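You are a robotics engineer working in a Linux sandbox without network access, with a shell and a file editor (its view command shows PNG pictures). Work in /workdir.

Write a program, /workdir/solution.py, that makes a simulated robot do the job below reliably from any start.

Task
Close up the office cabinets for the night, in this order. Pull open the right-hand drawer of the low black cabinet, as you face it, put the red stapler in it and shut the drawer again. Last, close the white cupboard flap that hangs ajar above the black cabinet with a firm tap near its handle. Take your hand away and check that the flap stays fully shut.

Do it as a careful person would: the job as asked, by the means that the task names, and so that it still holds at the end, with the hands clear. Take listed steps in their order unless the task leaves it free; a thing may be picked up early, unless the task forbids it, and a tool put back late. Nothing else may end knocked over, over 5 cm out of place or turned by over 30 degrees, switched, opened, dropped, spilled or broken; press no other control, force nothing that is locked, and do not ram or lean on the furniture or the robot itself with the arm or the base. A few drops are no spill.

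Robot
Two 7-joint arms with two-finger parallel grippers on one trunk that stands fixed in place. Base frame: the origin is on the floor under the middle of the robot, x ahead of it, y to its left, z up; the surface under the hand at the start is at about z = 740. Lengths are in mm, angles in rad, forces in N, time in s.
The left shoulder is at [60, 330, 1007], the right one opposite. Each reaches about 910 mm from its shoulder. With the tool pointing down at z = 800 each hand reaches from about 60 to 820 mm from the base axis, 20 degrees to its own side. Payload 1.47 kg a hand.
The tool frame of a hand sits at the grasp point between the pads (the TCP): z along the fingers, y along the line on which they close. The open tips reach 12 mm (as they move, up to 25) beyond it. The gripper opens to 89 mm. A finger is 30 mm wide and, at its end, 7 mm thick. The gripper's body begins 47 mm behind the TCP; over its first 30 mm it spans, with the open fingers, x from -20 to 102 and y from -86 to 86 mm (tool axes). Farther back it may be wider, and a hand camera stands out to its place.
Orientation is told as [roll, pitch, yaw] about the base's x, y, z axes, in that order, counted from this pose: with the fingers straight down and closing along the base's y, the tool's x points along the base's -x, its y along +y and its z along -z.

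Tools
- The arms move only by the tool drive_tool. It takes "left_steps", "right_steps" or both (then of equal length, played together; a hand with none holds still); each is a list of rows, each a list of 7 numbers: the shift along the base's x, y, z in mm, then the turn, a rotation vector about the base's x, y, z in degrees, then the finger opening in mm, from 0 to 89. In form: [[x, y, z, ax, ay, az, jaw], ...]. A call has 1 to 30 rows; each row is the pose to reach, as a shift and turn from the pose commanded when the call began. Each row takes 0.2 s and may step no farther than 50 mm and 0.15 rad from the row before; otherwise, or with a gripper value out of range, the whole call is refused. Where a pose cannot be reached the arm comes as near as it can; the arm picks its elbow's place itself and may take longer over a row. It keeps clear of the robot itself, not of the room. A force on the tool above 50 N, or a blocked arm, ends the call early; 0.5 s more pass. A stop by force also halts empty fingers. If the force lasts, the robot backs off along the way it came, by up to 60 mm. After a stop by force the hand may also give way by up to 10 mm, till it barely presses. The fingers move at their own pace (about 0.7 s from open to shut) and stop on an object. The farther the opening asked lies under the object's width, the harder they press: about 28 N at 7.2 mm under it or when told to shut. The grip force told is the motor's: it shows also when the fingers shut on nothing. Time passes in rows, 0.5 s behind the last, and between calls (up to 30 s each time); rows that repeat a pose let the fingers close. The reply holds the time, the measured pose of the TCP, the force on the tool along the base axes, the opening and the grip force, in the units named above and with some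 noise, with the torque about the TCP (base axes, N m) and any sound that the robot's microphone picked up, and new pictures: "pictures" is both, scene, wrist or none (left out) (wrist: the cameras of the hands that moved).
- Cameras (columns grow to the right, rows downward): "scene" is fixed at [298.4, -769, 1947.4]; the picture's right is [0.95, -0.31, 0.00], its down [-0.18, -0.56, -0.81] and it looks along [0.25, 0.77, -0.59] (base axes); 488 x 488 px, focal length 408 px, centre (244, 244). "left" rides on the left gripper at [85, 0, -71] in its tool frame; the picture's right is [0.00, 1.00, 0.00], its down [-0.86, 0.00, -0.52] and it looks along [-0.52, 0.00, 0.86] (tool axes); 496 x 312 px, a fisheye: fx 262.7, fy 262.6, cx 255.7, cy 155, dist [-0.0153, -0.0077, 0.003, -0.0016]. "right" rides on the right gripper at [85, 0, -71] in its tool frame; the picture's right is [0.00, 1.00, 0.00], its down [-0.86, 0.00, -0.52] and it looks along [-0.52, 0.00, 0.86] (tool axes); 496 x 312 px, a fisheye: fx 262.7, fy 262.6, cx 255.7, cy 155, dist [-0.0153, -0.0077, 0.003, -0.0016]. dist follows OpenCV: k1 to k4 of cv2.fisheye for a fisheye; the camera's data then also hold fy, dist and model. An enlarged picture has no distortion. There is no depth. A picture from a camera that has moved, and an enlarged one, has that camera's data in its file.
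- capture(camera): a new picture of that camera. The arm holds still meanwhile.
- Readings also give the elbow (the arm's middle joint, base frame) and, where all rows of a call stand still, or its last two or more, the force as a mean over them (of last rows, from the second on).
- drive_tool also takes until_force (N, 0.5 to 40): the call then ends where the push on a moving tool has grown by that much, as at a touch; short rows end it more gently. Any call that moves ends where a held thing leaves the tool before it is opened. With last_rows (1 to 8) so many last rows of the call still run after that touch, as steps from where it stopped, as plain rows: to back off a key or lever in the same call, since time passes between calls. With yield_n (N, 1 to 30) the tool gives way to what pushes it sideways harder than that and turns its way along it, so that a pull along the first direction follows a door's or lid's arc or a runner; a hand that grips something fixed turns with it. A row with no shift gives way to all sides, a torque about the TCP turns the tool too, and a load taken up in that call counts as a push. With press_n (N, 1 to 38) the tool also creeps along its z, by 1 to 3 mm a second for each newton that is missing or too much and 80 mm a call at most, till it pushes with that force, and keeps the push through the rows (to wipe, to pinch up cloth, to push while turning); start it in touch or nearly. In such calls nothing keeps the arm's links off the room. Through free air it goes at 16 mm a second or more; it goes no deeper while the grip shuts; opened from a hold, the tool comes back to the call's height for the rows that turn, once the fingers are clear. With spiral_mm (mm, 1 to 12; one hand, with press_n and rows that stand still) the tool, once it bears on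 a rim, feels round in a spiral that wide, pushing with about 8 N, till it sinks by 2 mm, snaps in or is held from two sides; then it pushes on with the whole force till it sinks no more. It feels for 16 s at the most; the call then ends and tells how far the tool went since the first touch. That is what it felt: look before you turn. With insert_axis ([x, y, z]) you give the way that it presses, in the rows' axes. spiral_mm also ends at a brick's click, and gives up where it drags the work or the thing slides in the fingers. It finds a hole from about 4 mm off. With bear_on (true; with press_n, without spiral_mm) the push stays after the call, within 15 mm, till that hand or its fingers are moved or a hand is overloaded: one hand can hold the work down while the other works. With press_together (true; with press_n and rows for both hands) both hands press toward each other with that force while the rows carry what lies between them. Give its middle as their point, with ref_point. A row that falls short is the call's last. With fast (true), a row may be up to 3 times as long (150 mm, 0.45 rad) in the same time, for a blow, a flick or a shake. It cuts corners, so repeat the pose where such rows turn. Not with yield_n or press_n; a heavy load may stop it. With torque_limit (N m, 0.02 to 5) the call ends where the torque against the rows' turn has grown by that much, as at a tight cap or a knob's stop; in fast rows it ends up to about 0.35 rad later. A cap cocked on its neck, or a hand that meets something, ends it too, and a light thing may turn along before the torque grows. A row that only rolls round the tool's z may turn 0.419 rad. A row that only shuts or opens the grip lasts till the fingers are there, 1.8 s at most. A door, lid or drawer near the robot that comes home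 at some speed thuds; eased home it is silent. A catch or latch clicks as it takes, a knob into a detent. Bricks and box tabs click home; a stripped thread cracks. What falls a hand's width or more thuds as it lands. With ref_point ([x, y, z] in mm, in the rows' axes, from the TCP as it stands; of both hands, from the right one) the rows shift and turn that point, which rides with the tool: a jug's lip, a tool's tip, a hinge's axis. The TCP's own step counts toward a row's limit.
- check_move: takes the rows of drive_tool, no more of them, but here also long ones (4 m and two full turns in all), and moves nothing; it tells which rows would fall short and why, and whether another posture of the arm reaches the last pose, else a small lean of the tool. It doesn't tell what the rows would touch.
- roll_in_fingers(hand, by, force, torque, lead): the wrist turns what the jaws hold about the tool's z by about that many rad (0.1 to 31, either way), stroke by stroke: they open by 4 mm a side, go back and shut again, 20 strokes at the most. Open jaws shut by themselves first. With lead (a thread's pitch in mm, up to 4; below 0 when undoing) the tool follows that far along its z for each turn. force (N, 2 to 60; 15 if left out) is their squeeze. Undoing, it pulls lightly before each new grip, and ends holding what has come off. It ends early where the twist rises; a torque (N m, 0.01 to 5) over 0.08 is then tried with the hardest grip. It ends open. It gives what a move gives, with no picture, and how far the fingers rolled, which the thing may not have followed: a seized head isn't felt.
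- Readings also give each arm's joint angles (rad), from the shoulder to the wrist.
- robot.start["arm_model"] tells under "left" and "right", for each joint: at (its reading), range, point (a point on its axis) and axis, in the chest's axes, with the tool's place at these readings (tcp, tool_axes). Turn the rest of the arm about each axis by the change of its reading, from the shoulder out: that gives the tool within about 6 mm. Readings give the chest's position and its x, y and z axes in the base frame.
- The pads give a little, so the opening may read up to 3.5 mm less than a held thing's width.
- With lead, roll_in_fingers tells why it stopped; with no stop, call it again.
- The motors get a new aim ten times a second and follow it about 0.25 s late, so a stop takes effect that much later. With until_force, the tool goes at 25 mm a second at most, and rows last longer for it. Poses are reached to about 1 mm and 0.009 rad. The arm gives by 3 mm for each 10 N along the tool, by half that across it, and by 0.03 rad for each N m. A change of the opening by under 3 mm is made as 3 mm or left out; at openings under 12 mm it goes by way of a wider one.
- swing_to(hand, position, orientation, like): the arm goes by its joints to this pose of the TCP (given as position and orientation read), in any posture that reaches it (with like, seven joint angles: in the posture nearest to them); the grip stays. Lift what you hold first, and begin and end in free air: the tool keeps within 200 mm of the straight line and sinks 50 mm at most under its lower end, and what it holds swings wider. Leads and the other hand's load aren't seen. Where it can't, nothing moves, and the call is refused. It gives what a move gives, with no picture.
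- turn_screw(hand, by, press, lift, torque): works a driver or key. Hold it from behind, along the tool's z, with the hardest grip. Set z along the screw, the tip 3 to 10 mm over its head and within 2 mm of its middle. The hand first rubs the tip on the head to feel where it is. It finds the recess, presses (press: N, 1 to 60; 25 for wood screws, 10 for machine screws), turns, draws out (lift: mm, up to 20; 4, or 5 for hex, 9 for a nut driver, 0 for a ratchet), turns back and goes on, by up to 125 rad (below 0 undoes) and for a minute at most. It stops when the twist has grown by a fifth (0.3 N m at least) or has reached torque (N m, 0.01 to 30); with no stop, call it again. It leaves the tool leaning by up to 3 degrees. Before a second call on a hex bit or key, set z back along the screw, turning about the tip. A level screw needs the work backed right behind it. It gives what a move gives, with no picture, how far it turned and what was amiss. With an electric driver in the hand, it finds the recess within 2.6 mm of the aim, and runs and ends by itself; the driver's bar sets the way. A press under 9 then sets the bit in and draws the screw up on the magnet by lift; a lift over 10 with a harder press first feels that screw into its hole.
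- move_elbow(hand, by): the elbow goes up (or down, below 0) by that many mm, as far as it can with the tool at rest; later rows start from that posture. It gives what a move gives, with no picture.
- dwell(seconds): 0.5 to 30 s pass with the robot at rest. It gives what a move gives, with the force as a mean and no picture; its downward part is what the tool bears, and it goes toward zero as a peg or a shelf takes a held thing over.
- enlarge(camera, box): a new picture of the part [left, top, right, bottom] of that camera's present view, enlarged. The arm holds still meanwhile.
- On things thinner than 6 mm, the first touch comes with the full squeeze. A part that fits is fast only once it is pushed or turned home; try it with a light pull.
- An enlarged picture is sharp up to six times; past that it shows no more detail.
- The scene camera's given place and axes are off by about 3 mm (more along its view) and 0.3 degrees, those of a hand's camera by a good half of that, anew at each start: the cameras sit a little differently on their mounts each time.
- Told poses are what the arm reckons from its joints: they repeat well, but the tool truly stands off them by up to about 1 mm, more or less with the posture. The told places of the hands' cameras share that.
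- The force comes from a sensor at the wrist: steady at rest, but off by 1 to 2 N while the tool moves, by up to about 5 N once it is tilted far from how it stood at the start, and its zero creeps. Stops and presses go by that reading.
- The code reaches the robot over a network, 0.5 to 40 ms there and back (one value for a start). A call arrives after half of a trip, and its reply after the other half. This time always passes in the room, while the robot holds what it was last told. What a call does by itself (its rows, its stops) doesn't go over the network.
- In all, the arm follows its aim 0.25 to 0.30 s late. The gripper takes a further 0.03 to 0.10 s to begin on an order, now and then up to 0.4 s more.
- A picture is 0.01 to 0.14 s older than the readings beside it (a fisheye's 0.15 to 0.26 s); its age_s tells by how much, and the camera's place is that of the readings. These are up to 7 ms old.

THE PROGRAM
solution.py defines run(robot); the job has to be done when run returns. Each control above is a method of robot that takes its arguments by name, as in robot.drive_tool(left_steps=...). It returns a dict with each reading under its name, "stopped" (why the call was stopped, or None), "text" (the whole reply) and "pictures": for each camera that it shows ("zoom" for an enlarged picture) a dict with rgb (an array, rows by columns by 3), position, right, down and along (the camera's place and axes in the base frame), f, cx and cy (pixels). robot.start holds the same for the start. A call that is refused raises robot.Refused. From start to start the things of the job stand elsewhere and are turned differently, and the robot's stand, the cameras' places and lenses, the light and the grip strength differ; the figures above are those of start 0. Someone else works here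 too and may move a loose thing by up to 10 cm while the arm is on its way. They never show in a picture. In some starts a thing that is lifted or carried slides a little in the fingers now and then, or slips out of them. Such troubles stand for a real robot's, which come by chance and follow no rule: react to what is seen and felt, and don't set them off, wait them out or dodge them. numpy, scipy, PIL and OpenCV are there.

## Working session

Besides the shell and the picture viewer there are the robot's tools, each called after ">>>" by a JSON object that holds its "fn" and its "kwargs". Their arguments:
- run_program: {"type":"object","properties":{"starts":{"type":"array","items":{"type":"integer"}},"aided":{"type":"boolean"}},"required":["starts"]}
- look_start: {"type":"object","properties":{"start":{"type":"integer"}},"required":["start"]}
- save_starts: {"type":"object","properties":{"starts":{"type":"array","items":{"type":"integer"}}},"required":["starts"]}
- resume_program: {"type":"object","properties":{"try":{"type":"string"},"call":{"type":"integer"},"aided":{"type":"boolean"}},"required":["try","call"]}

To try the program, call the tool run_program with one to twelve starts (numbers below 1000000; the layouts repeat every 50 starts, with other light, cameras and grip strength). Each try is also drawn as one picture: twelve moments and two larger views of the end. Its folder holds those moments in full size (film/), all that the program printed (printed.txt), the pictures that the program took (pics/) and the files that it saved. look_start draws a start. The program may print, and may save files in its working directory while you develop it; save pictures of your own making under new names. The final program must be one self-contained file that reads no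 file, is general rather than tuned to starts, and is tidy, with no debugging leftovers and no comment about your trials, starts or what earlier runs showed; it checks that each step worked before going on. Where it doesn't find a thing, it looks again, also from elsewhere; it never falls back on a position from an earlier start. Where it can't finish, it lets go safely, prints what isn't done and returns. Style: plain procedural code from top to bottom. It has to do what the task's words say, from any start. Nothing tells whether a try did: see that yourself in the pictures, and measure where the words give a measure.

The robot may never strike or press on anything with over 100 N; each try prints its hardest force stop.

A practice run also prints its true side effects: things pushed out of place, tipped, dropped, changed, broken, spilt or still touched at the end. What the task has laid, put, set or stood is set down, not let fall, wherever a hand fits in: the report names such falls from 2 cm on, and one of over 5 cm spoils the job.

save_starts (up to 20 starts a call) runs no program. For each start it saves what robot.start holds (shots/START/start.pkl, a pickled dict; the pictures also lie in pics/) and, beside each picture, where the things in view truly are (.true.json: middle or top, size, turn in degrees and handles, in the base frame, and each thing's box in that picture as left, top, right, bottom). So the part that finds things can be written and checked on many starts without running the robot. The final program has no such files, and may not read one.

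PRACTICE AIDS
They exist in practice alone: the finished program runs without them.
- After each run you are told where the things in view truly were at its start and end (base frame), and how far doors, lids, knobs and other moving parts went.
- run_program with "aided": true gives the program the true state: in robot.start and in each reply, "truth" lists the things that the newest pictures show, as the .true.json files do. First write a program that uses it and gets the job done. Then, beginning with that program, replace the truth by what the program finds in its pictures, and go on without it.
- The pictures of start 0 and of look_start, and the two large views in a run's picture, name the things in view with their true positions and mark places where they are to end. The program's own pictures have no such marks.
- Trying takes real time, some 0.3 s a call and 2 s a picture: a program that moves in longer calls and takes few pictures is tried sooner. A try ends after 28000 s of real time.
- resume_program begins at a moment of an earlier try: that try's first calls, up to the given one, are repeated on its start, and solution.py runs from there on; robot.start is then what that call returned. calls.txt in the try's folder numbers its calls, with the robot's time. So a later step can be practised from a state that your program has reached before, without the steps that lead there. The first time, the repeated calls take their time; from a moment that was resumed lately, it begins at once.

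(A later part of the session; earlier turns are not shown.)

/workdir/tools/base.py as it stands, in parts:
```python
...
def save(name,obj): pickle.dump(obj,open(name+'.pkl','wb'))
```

View /workdir/tmp/s.png

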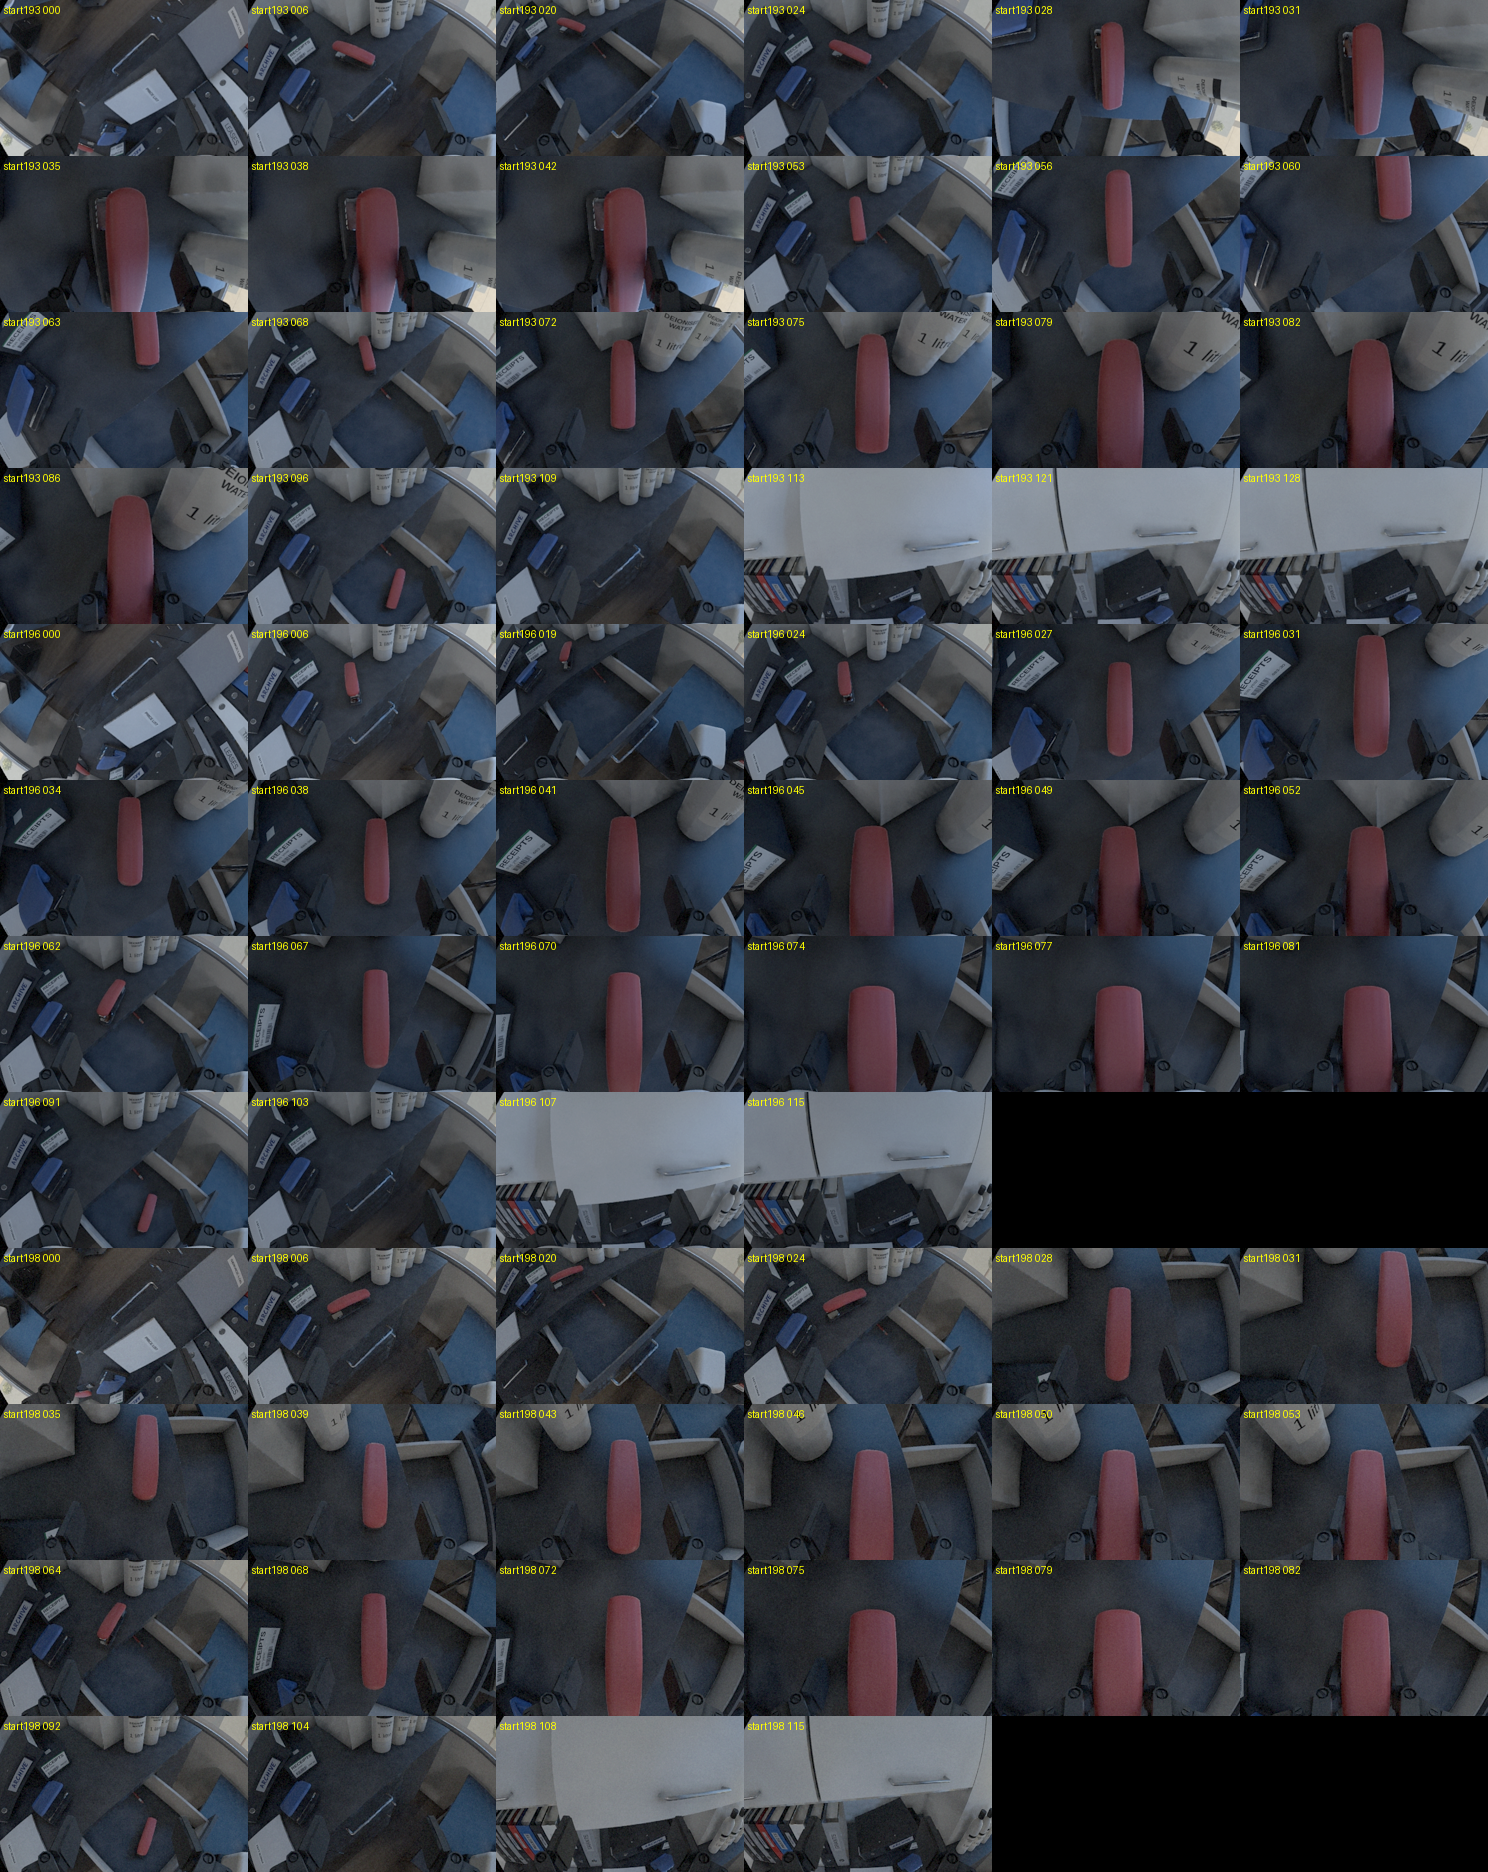

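```bash
cd /workdir && cat src/d_steps.py
```

```text
# ---------------------------------------------------------------- the drawer

DRAWER_PARTS = ("drawer front", "drawer handle", "drawer left", "drawer right", "drawer floor")
DRAWER_OPEN = 300.0
HANDLE_JAW = 38.0


def off_the_handle(grip):
    """The way back from the drawer's handle and up over the drawer."""
    back = shifted(backed(grip, 45), (0, 0, 5))
    return [back, shifted(back, (-40, 0, 60)), shifted(back, (-60, 0, 160))]


def plan_slide(job, target):
    """A way to the drawer's handle, and a grip on it that can take the drawer to target."""
    after = supposing(job, drawer_out=target)
    for pitch, heading, x in product((20, 30, 10, 45), (70, 60, 80, 50, 90, 105), (-50, -70, 0, 50)):
        grip = backed(hand_pose((x, -job.drawer_out, HANDLE_Z), heading, pitch, 90), 9)
        end = shifted(grip, (0, job.drawer_out - target, 0))
        way, joints = plan_way(job, backed(grip, 50), HANDLE_JAW, off_the_handle(grip)[:0:-1])
        joints = rehearse(job, joints, [grip, end], HANDLE_JAW, DRAWER_PARTS)
        if rehearse(after, joints, off_the_handle(end), HANDLE_JAW, ("drawer handle",)) is not None:
            return way, grip
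    raise Trouble("the drawer's handle is out of reach")


def slide_drawer(job, target, overrun, force):
    """Take the handle, slide the drawer till it is out by target, let go and look where it is."""
    way, grip = plan_slide(job, target)
    follow(job, way, HANDLE_JAW)
    drive(job, [grip], until_force=8)
    if 5 < set_jaw(job, 0, yield_n=4) < 16:
        end = shifted(hand(job), (0, job.drawer_out - target + overrun, 0))
        drive(job, [end], 15.0, until_force=force)
        job.drawer_out = max(0.0, job.drawer_out + grip[1, 3] - hand(job)[1, 3])
    set_jaw(job, HANDLE_JAW)
    withdraw(job, [off_the_handle(hand(job)), off_the_handle(hand(job))[:1]], ("drawer handle",))
    measure_drawer(job)


def open_drawer(job):
    for _ in range(3):
        slide_drawer(job, DRAWER_OPEN, overrun=0, force=25)
        if job.drawer_out > DRAWER_OPEN - 25:
            return
    raise Trouble("the drawer did not open")


def shut_drawer(job):
    for _ in range(3):
        slide_drawer(job, 0.0, overrun=15, force=16)
        if job.drawer_out < 3:
            return
    raise Trouble("the drawer did not shut")


# ---------------------------------------------------------------- the stapler

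STAPLER_JAW = 80.0
CARRY_HEIGHT = 12.0
# Kinds of grip, in the stapler's frame: the best point for the TCP, the line along the pads and
# the offsets on it, how much higher the hand may stay, how far it may lean, and by how much the
# pads may stand askew, so that they turn the stapler as they close.
FIRM_GRIP = SimpleNamespace(point=(15, 0, 28), axis=(1, 0, 0), offsets=(-15, 0, 15),
                            rise=12, lean=6, swivels=[0])
LIGHT_GRIP = SimpleNamespace(point=(0, 0, 47), axis=(0.993, 0, -0.12), offsets=range(-60, 61, 15),
                             rise=8, lean=52, swivels=[0, 13, -13, 25, -25])
SIDE_GRIP = SimpleNamespace(point=(45, 0, 26), axis=(1, 0, 0), offsets=range(-105, 16, 15),
                            rise=22, lean=18, swivels=[0, 13, -13, 25, -25])
PITCHES = (85, 72, 62, 54, 48, 43, 38, 33, 28, 23)
PALM_EDGE = np.array([(-20, y, -47, 0) for y in range(-40, 41, 20)])


def within_reach(job, pose):
    """Whether the wrist can be near enough to the shoulder for this pose."""
    wrist = job.cabinet @ backed(pose, 247)
    offset = wrist[:3, 3] - job.arms["left"].points[0]
    along = offset @ wrist[:3, 2]
    return np.hypot(along, np.sqrt(offset @ offset - along ** 2) - 76) < 641


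def hand_clear(job, boxes, pose, balls):
    return gap(boxes, carry(job.cabinet @ pose, balls[:, :3]), balls[:, 3]) > LEAST_GAP


def outward_heading(job, point):
    x, y, _ = point - carry(np.linalg.inv(job.cabinet), job.arms["left"].points[0])
    return np.degrees(np.arctan2(y, x))


def failed_twice(job, in_hand):
    """Whether the stapler, held about like this, has failed to come up twice."""
    return sum(apart(in_hand, failed) < 9 for failed in job.failed_holds) >= 2


def stapler_grips(job, kind, swivel=0):
    """Grips of a kind that the hand fits into, the best first, each with the stapler's pose in it."""
    outward, grips = outward_heading(job, job.stapler[:3, 3]), []
    for offset, turn, pitch in product(kind.offsets, range(-80, 91, 10), PITCHES):
        point = carry(job.stapler, kind.point + np.multiply(offset, kind.axis))
        held = turned_about(job.stapler, point, swivel)
        grip = hand_pose(point, outward + turn, pitch)
        across = np.cross(grip[:3, 2], held[:3, :3] @ kind.axis)
        across *= np.copysign(1 / np.linalg.norm(across), across @ grip[:3, 1])
        twist = np.degrees(np.arccos(min(1.0, across @ grip[:3, 1])))
        lean = np.degrees(np.arcsin(abs(across[2])))
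        grip[:3, :2] = np.column_stack([np.cross(across, grip[:3, 2]), across])
        grip = backed(grip, min(10.0, lean / 3))
        if lean < kind.lean and within_reach(job, shifted(grip, (0, 0, 2 * CARRY_HEIGHT))):
            cost = (lean + lean ** 2 / 100 + abs(offset) + 10 * max(0, abs(kind.point[0] + offset) - 45)
                    + max(0, 72 - pitch) / 2 + twist / 6 + abs(turn) / 10)
            grips.append((cost, grip, held))
    boxes, balls = obstacles(job, ("stapler",)), np.vstack([hand_balls(STAPLER_JAW), hand_balls(STAPLER_WIDTH)])
    steps = [(STAPLER_BOX[0], end, *STAPLER_BOX[2:5], top) for end, top in STAPLER_STEPS]
    for _, lowest, held in sorted(grips, key=lambda entry: entry[0]):
        body = packed([(job.cabinet @ held, box) for box in steps])
        for grip in (shifted(lowest, (0, 0, rise)) for rise in range(0, kind.rise + 1, 2)):
            if hand_clear(job, body, grip, PALM_EDGE) and hand_clear(job, boxes, grip, balls):
                if not failed_twice(job, np.linalg.inv(grip) @ held):
                    yield grip, held
                break


def drawer_places(job, held):
    """Poses for the stapler in the open part of the drawer, the plainest first."""
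    middle = (85 - job.drawer_out) / 2
    spots = product((0, -40, 40, -80), (0, -20, 20, -40), range(-90, 91, 15))
    return [frame((x, middle + y, DRAWER_FLOOR_Z), turn) @ shifted(held, (*-held[:2, 3], -COUNTER_Z))
            for x, y, turn in sorted(spots, key=lambda spot: np.abs(spot) @ (1, 2, 1))]


def handy_places(job):
    """Poses on the counter, near its edge and in line with the arm, in which the stapler can be gripped firmly."""
    spots = np.array([(-15, 78, COUNTER_Z), (20, 75, COUNTER_Z), (-50, 70, COUNTER_Z)])
    places = (frame(spot, outward_heading(job, spot) + askew + end)
              for askew, spot, end in product((0, 15, -15, 30, -30), spots, (0, 180)))
    return [place for place in places if any(stapler_grips(supposing(job, stapler=place), FIRM_GRIP))]


def off_the_stapler(grip, distance=80.0):
    """The way back from a grip on the stapler, to where the fingers are clear of it."""
    return [backed(grip, distance / 2), shifted(backed(grip, distance), (0, 0, distance / 3.5))]


def plan_carry(job, joints, grip, held, places):
    """The poses that take the stapler, once it is lifted, down to one of the places; or None."""
    in_hand = np.linalg.inv(grip) @ held
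    middles = list(product(np.linspace(-58, 58, 6), [0], (24, 42)))
    load = np.c_[carry(in_hand, middles), np.full(len(middles), 24)]
    boxes = obstacles(job, ("stapler", "drawer floor", "counter"))
    lifted = shifted(grip, (0, 0, CARRY_HEIGHT))
    joints = rehearse(job, joints, [lifted], STAPLER_WIDTH, ("stapler",))
    for place in places if joints is not None else ():
        down = place @ np.linalg.inv(in_hand)
        if not (within_reach(job, down) and hand_clear(job, boxes, down, load + (0, 0, 0, 20))
                and hand_clear(job, boxes, down, hand_balls(STAPLER_JAW) + (0, 0, 0, 6))):
            continue
        height = lifted[2, 3] - down[2, 3]
        way = [shifted(down, (0, 0, height)), shifted(down, (0, 0, min(height, 80)))]
        there = rehearse(job, joints, way, STAPLER_WIDTH, ("stapler",), load)
        back = [*off_the_stapler(down), at_travel_height(off_the_stapler(down)[-1]), OVERVIEW]
        if rehearse(job, there, [down, *back], STAPLER_JAW, ("stapler",)) is not None:
            return [*way, down]
    return None


def choices(job, may_shift):
    """Grips, each with places to carry the stapler to, in the order in which they are wanted.

    Over the drawer it should be held firmly: deep between the pads, on its arm and its base, and a
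    little toward the hinge, where it balances. Where the hand can only lean over and pinch its arm,
    it is first shifted to a handier place on the counter. On its side, it is taken near the hinge.
    """
    if job.stapler[2, 2] < 0.5:
        kinds = [(SIDE_GRIP, False)]
    else:
        kinds = [(FIRM_GRIP, False), *[(LIGHT_GRIP, True)] * may_shift, (LIGHT_GRIP, False)]
    for kind, shift in kinds:
        places = handy_places(job) if shift else None
        for swivel in kind.swivels:
            for grip, held in islice(stapler_grips(job, kind, swivel), 40):
                yield grip, held, places if shift else drawer_places(job, held)


def plan_stapler(job, may_shift):
    """A way to the stapler, a grip, the stapler's pose in the hand, and a way to carry it."""
    for grip, held, places in choices(job, may_shift):
        near, ready = off_the_stapler(grip)
        way, joints = plan_way(job, ready, STAPLER_JAW)
        joints = rehearse(job, joints, [near, grip], STAPLER_JAW, ("stapler",))
        onward = plan_carry(job, joints, grip, held, places)
        if onward:
            return way, grip, np.linalg.inv(grip) @ held, onward
    raise Trouble("no grip on the stapler is within reach")


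def close_in(job, grip):
    """Bring the open fingers around the stapler, looking before each step. False if it has moved."""
    on_stapler = np.linalg.inv(job.stapler) @ grip
    for distance in (45, 0):
        if not stapler_stayed(job, look(job)):
            return False
        if drive(job, [backed(job.stapler @ on_stapler, distance)], until_force=4):
            return False
    return stapler_stayed(job, look(job))


def lift_stapler(job, in_hand):
    """Grip the stapler and lift it a little. True if it is held as planned and has not slid."""
    width = set_jaw(job, 0)
    job.stapler, gripped = hand(job) @ in_hand, look(job)
    if not (30 < width < 68 and stapler_stayed(job, gripped, tolerance=30.0)):
        return False
    if drive(job, [shifted(hand(job), (0, 0, CARRY_HEIGHT))]):
        return False
    slide = np.abs(red_extent(look(job)) - red_extent(gripped)).max()
    return slide < 8 and abs(job.now["left_grip_width"] - width) < 2


def holding(job):
    return job.jaw == 0 and job.now["left_grip_width"] > 15


def lower_stapler(job):
    """Lower the stapler, if it is held, till it touches."""
    if holding(job):
        drive(job, [shifted(hand(job), (0, 0, DRAWER_FLOOR_Z + 15 - hand(job)[2, 3]))], 10.0, until_force=4)


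def carry_stapler(job, way):
    """Carry the stapler and set it down. If it touches early, it hangs askew and is laid over first."""
    drive(job, way[:-1], 25.0)
    lower_stapler(job)
    height, nearly_down = hand(job)[2, 3], way[-1][2, 3] + 20
    if holding(job) and nearly_down < height < COUNTER_Z:
        drive(job, [shifted(hand(job), (0, 0, nearly_down - height))], 3.0, yield_n=1, until_force=25)
        lower_stapler(job)


def let_go(job):
    set_jaw(job, STAPLER_JAW)
    withdraw(job, [off_the_stapler(hand(job), distance) for distance in (80, 60, 40)], ("stapler",))


def move_stapler(job, may_shift):
    """One go at taking the stapler and setting it down. Ends with a look at where it is."""
    way, grip, in_hand, onward = plan_stapler(job, may_shift)
    follow(job, way, STAPLER_JAW)
    if close_in(job, grip):
        if lift_stapler(job, in_hand):
            carry_stapler(job, onward)
        else:
            job.failed_holds.append(in_hand)
            # A hold that may not bear the stapler will do to slide it along the counter, unless it has rolled.
            if job.now["left_grip_width"] > 30 and on_counter(onward[-1] @ in_hand):
                drive(job, [shifted(onward[-1], (0, 0, hand(job)[2, 3] - onward[-1][2, 3]))], until_force=8)
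            lower_stapler(job)
        job.stapler = hand(job) @ in_hand
        let_go(job)
    else:
        withdraw(job, [way[-1:]], ("stapler",))
        if stapler_seen(job, look(job)):
            return
    find_stapler(job)


def put_stapler_away(job):
    find_stapler(job)
    for attempt in range(12):
        move_stapler(job, may_shift=attempt < 7)
        if in_drawer(job, job.stapler):
            job.stapler = None
            return
    raise Trouble("the stapler could not be set down in the drawer")


# ---------------------------------------------------------------- the flap

TAP_DOWN = 305.0
TAP_RUN_UP = 25.0
FLAP_PARTS = ("flap", "flap handle", "cupboards")


def plan_tap(job, follow_through):
    """A way to the flap, and a stroke above its handle: where it meets the flap and where it ends."""
    for heading, pitch, x in product((80, 70, 60), (0, -8), (-15, -45)):
        first, last = (carry(flap_frame(angle), (x, 0, -TAP_DOWN)) for angle in (job.flap_angle, 0))
        direction = flap_frame(job.flap_angle / 2)[:3, 1]
        pose = hand_pose((0, 0, 0), heading, pitch)
        corners = carry(pose, list(product((-15, 15), (-7, 7), [25])))
        pose = shifted(pose, (0, -corners[:, 1].max(), 0))
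        ready = shifted(pose, first - TAP_RUN_UP * direction)
        end = shifted(pose, last + follow_through * direction)
        way, joints = plan_way(job, ready, job.jaw, [backed(ready, 50)])
        if rehearse(job, joints, [end], 0, FLAP_PARTS) is not None:
            return way, [shifted(pose, first + 8 * direction), end]
    raise Trouble("the flap is out of reach")


def tap_flap_shut(job):
    go_to_overview(job)
    measure_flap(job)
    for follow_through in (20.0, 20.0, 23.0, 26.0):
        way, poses = plan_tap(job, follow_through)
        follow(job, way, 0)
        ready = told_pose(job)
        stroke = steps_through(ready, [job.cabinet @ pose for pose in poses], 55.0)
        if play(job, "left", [*stroke, stroke[-1], *stroke[-2::-1], ready], 0.0, fast=True):
            follow(job, way[-1:])
        job.now = job.robot.dwell(seconds=2)
        measure_flap(job)
        if job.flap_angle == 0:
            return
    raise Trouble("the flap does not stay shut")


# ---------------------------------------------------------------- the job

STEPS = [("find the cabinet", find_cabinet), ("open the drawer", open_drawer),
         ("put the stapler in the drawer", put_stapler_away), ("shut the drawer", shut_drawer),
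         ("tap the flap shut", tap_flap_shut)]


def run(robot):
    arms = {side: upright_arm(robot.start, side) for side in ("left", "right")}
    job = SimpleNamespace(robot=robot, now=robot.start, arms=arms, jaw=89.0, posture=None, cabinet=None,
                          drawer_out=0.0, flap_angle=FLAP_AJAR, stapler=None, punch=None, failed_holds=[])
    for done, (_, step) in enumerate(STEPS):
        try:
            step(job)
        except (Trouble, robot.Refused) as trouble:
            print(f"Stopped: {trouble}. Not done: {', '.join(name for name, _ in STEPS[done:])}.")
            if job.cabinet is not None:
                with suppress(Trouble, robot.Refused):
                    lower_stapler(job)
                    let_go(job)
                    go_to_overview(job)
            return
    print("Done: the stapler is in the shut drawer, and the flap stays shut.")
```

```bash
cd /workdir && python3 -c "
from PIL import Image
import numpy as np
ims=[Image.open('runs/055_start193/pics/%s_left.png'%n).convert('RGB').resize((744,468),Image.LANCZOS) for n in ('121','128')]
o=Image.new('RGB',(1488,468))
for i,m in enumerate(ims):
    a=np.array(m).astype(float); o.paste(Image.fromarray((255*(a/255)**0.65).astype('uint8')),(744*i,0))
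o.save('tmp/two.png')"
for s in 190 191 192 193 194 195 196 197 198 199; do echo -n "$s calls $(wc -l < runs/055_start$s/calls.txt): "; tail -n 9 runs/055_start$s/calls.txt | awk '{printf "%s:%s ", $2, $4}'; echo; cmp runs/055_start$s/solution.py solution.py; done; grep -n "def measure_flap" -A 40 solution.py
```

```text
190 calls 63: 106.4:drive_tool 107.4:dwell 107.4:capture 110.0:drive_tool 113.1:drive_tool 115.7:dwell 118.2:drive_tool 119.3:dwell 119.3:capture 
191 calls 64: 108.1:drive_tool 109.1:dwell 109.1:capture 111.7:drive_tool 114.8:drive_tool 117.3:dwell 119.1:drive_tool 120.1:dwell 120.1:capture 
192 calls 62: 105.9:drive_tool 107.0:dwell 107.0:capture 109.6:drive_tool 112.7:drive_tool 115.2:dwell 117.0:drive_tool 118.0:dwell 118.1:capture 
193 calls 106: 162.1:drive_tool 163.1:dwell 163.1:capture 165.3:drive_tool 167.7:drive_tool 170.2:dwell 172.1:drive_tool 173.2:dwell 173.2:capture 
194 calls 64: 112.5:drive_tool 113.5:dwell 113.5:capture 116.1:drive_tool 119.3:drive_tool 121.8:dwell 123.8:drive_tool 124.8:dwell 124.8:capture 
195 calls 86: 137.2:drive_tool 138.2:dwell 138.2:capture 140.1:drive_tool 142.6:drive_tool 145.1:dwell 146.9:drive_tool 147.9:dwell 147.9:capture 
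196 calls 95: 145.2:dwell 145.3:capture 147.9:drive_tool 149.5:drive_tool 151.7:drive_tool 154.2:dwell 156.0:drive_tool 157.0:dwell 157.0:capture 
197 calls 86: 138.2:drive_tool 139.2:dwell 139.2:capture 141.7:drive_tool 144.8:drive_tool 147.3:dwell 149.8:drive_tool 150.8:dwell 150.8:capture 
198 calls 95: 145.7:drive_tool 146.7:dwell 146.7:capture 148.9:drive_tool 151.5:drive_tool 154.0:dwell 156.6:drive_tool 157.7:dwell 157.7:capture 
199 calls 86: 137.9:drive_tool 139.0:dwell 139.0:capture 140.9:drive_tool 143.5:drive_tool 146.0:dwell 147.8:drive_tool 148.8:dwell 148.9:capture 
751:def measure_flap(job):
752-    """Note the flap's angle from where its bright face ends. It is 0 only if the joint shows, too."""
753-    angles = np.arange(0, 35, 0.25)
754-    sides = [[(x, 0, z - FLAP_HEIGHT) for x in range(-280, 281, 10)] for z in (4, -4)]
755-    points = np.stack([carry(flap_frame(angle), sides) for angle in angles], 1)
756-    for picture in pictures_from(job, FLAP_VIEW):
757-        above, below = values_at(job, picture, log_brightness(picture, 1.0), points)
758-        # Edges lower down in the picture may belong to things on the counter, and count for less.
759-        contrast = (above - below).mean(1) - 0.005 * angles
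760-        angle = angles[contrast.argmax()]
761-        if contrast.max() > LEAST_EDGE_CONTRAST:
762-            shut = angle < 3 and joint_width(job, picture) > LEAST_JOINT_WIDTH
763-            job.flap_angle = 0.0 if shut else max(angle, 0.5)
764-            return
765-    raise Trouble("the flap is not to be seen")
766-
767-
768-# ---------------------------------------------------------------- the drawer
769-
770-DRAWER_PARTS = ("drawer front", "drawer handle", "drawer left", "drawer right", "drawer floor")
771-DRAWER_OPEN = 300.0
772-HANDLE_JAW = 38.0
773-
774-
775-def off_the_handle(grip):
776-    """The way back from the drawer's handle and up over the drawer."""
777-    back = shifted(backed(grip, 45), (0, 0, 5))
778-    return [back, shifted(back, (-40, 0, 60)), shifted(back, (-60, 0, 160))]
779-
780-
781-def plan_slide(job, target):
782-    """A way to the drawer's handle, and a grip on it that can take the drawer to target."""
783-    after = supposing(job, drawer_out=target)
784-    for pitch, heading, x in product((20, 30, 10, 45), (70, 60, 80, 50, 90, 105), (-50, -70, 0, 50)):
785-        grip = backed(hand_pose((x, -job.drawer_out, HANDLE_Z), heading, pitch, 90), 9)
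786-        end = shifted(grip, (0, job.drawer_out - target, 0))
787-        way, joints = plan_way(job, backed(grip, 50), HANDLE_JAW, off_the_handle(grip)[:0:-1])
788-        joints = rehearse(job, joints, [grip, end], HANDLE_JAW, DRAWER_PARTS)
789-        if rehearse(after, joints, off_the_handle(end), HANDLE_JAW, ("drawer handle",)) is not None:
790-            return way, grip
791-    raise Trouble("the drawer's handle is out of reach")
```

View /workdir/tmp/two.png

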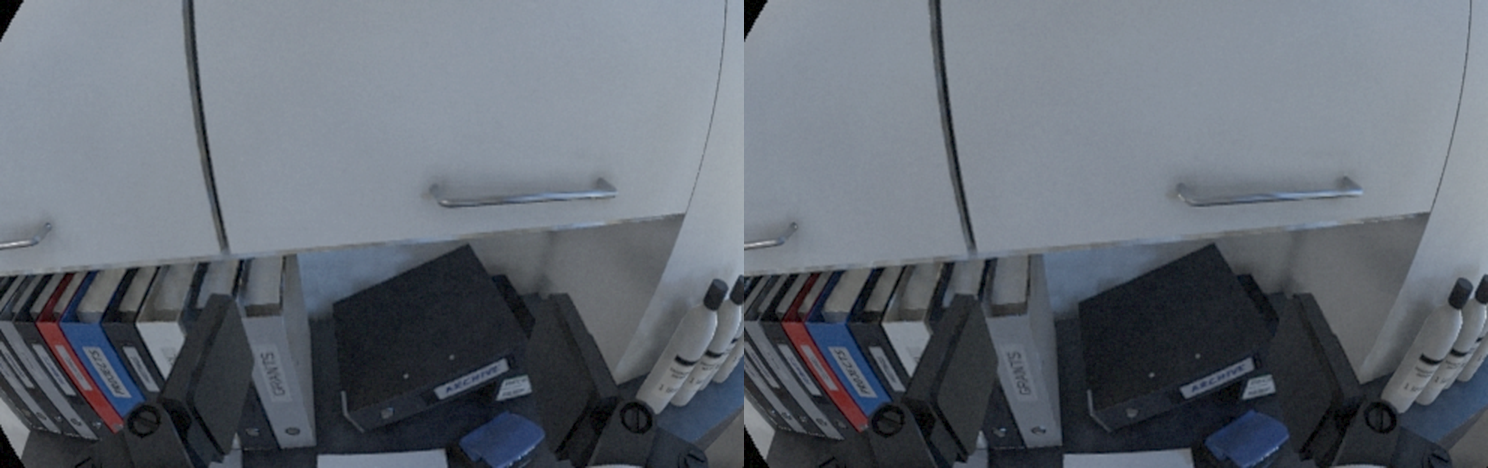

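```bash
cd /workdir && grep -n "LEAST_JOINT_WIDTH\|LEAST_EDGE_CONTRAST\|FLAP_VIEW\|FLAP_AJAR" solution.py; sed -n 715,750p solution.py; ls tools; ls runs | tail -70
```

```text
30:FLAP_AJAR = 20.0
734:FLAP_VIEW = hand_pose((-400, -30, 1490), 80, 0)
735:LEAST_EDGE_CONTRAST = 0.2
736:LEAST_JOINT_WIDTH = 1.8
756:    for picture in pictures_from(job, FLAP_VIEW):
761:        if contrast.max() > LEAST_EDGE_CONTRAST:
762:            shut = angle < 3 and joint_width(job, picture) > LEAST_JOINT_WIDTH
1094:                          drawer_out=0.0, flap_angle=FLAP_AJAR, stapler=None, punch=None, failed_holds=[])

def stapler_stayed(job, picture, tolerance=12.0):
    """Whether a close picture shows the stapler where it is expected. If so, its pose is refined."""
    roll = 90 * round(job.stapler[2, 1])
    for pose in sightings(job, picture, RED, RED_ARM, [roll], 0.9):
        if apart(pose, job.stapler) < tolerance:
            job.stapler = pose
            return True
    return False


def red_extent(picture):
    """The left, top, right and bottom of the strongest red patch in a picture."""
    pixels = next(coloured_patches(picture, RED), np.zeros((1, 2)))
    return np.r_[pixels.min(0), pixels.max(0)]


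# ---------------------------------------------------------------- seeing how the flap stands

FLAP_VIEW = hand_pose((-400, -30, 1490), 80, 0)
LEAST_EDGE_CONTRAST = 0.2
LEAST_JOINT_WIDTH = 1.8


def joint_width(job, picture):
    """How wide the dark joint beside the flap's lower right corner looks, in mm.

    It is seen at a slant, so that the flap covers it unless it is fully home.
    """
    xs, zs = np.meshgrid(FLAP_WIDTH / 2 + np.arange(-40, 40, 0.5), np.arange(10, 85) - FLAP_HEIGHT)
    points = carry(flap_frame(0), np.dstack([xs, 0 * xs, zs]))
    profile = values_at(job, picture, picture["rgb"].mean(2), points).mean(0)
    darkness = 1 - profile / ndimage.grey_closing(profile, 50)
    return 20 * ndimage.uniform_filter1d(darkness, 40)[30:-30].max()


base.py
dev.py
dump.py
ends.py
eval_ends.py
eval_seen.py
eval_stay.py
exp_head.py
fake.py
fake_fail.py
mont.py
off.py
rep.py
resume.py
see.py
spy.py
strip.py
sum.sh
summ.py
summ2.py
trace.py
why.py
033_start103
033_start104
033_start105
033_start106
033_start107
033_start108
033_start109
033_start81
033_start83
034_start107
035_start19
035_start52
035_start60
035_start84
036_start19
037_start19
038_start19
039_start19
040_start19
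041_start19
042_start19
043_start19
044_start19
045_start19
046_start114
046_start119
046_start131
046_start134
046_start139
046_start157
047_start40
047_start41
047_start42
047_start43
047_start44
047_start45
047_start46
047_start47
047_start48
047_start49
048_start43
049_start45
050_start41
051_start41
052_start41
053_start103
053_start24
053_start26
053_start3
053_start41
053_start45
053_start62
053_start75
054_start100
054_start103
054_start108
054_start115
054_start41
054_start60
054_start75
055_start190
055_start191
055_start192
055_start193
055_start194
055_start195
055_start196
055_start197
055_start198
055_start199
```

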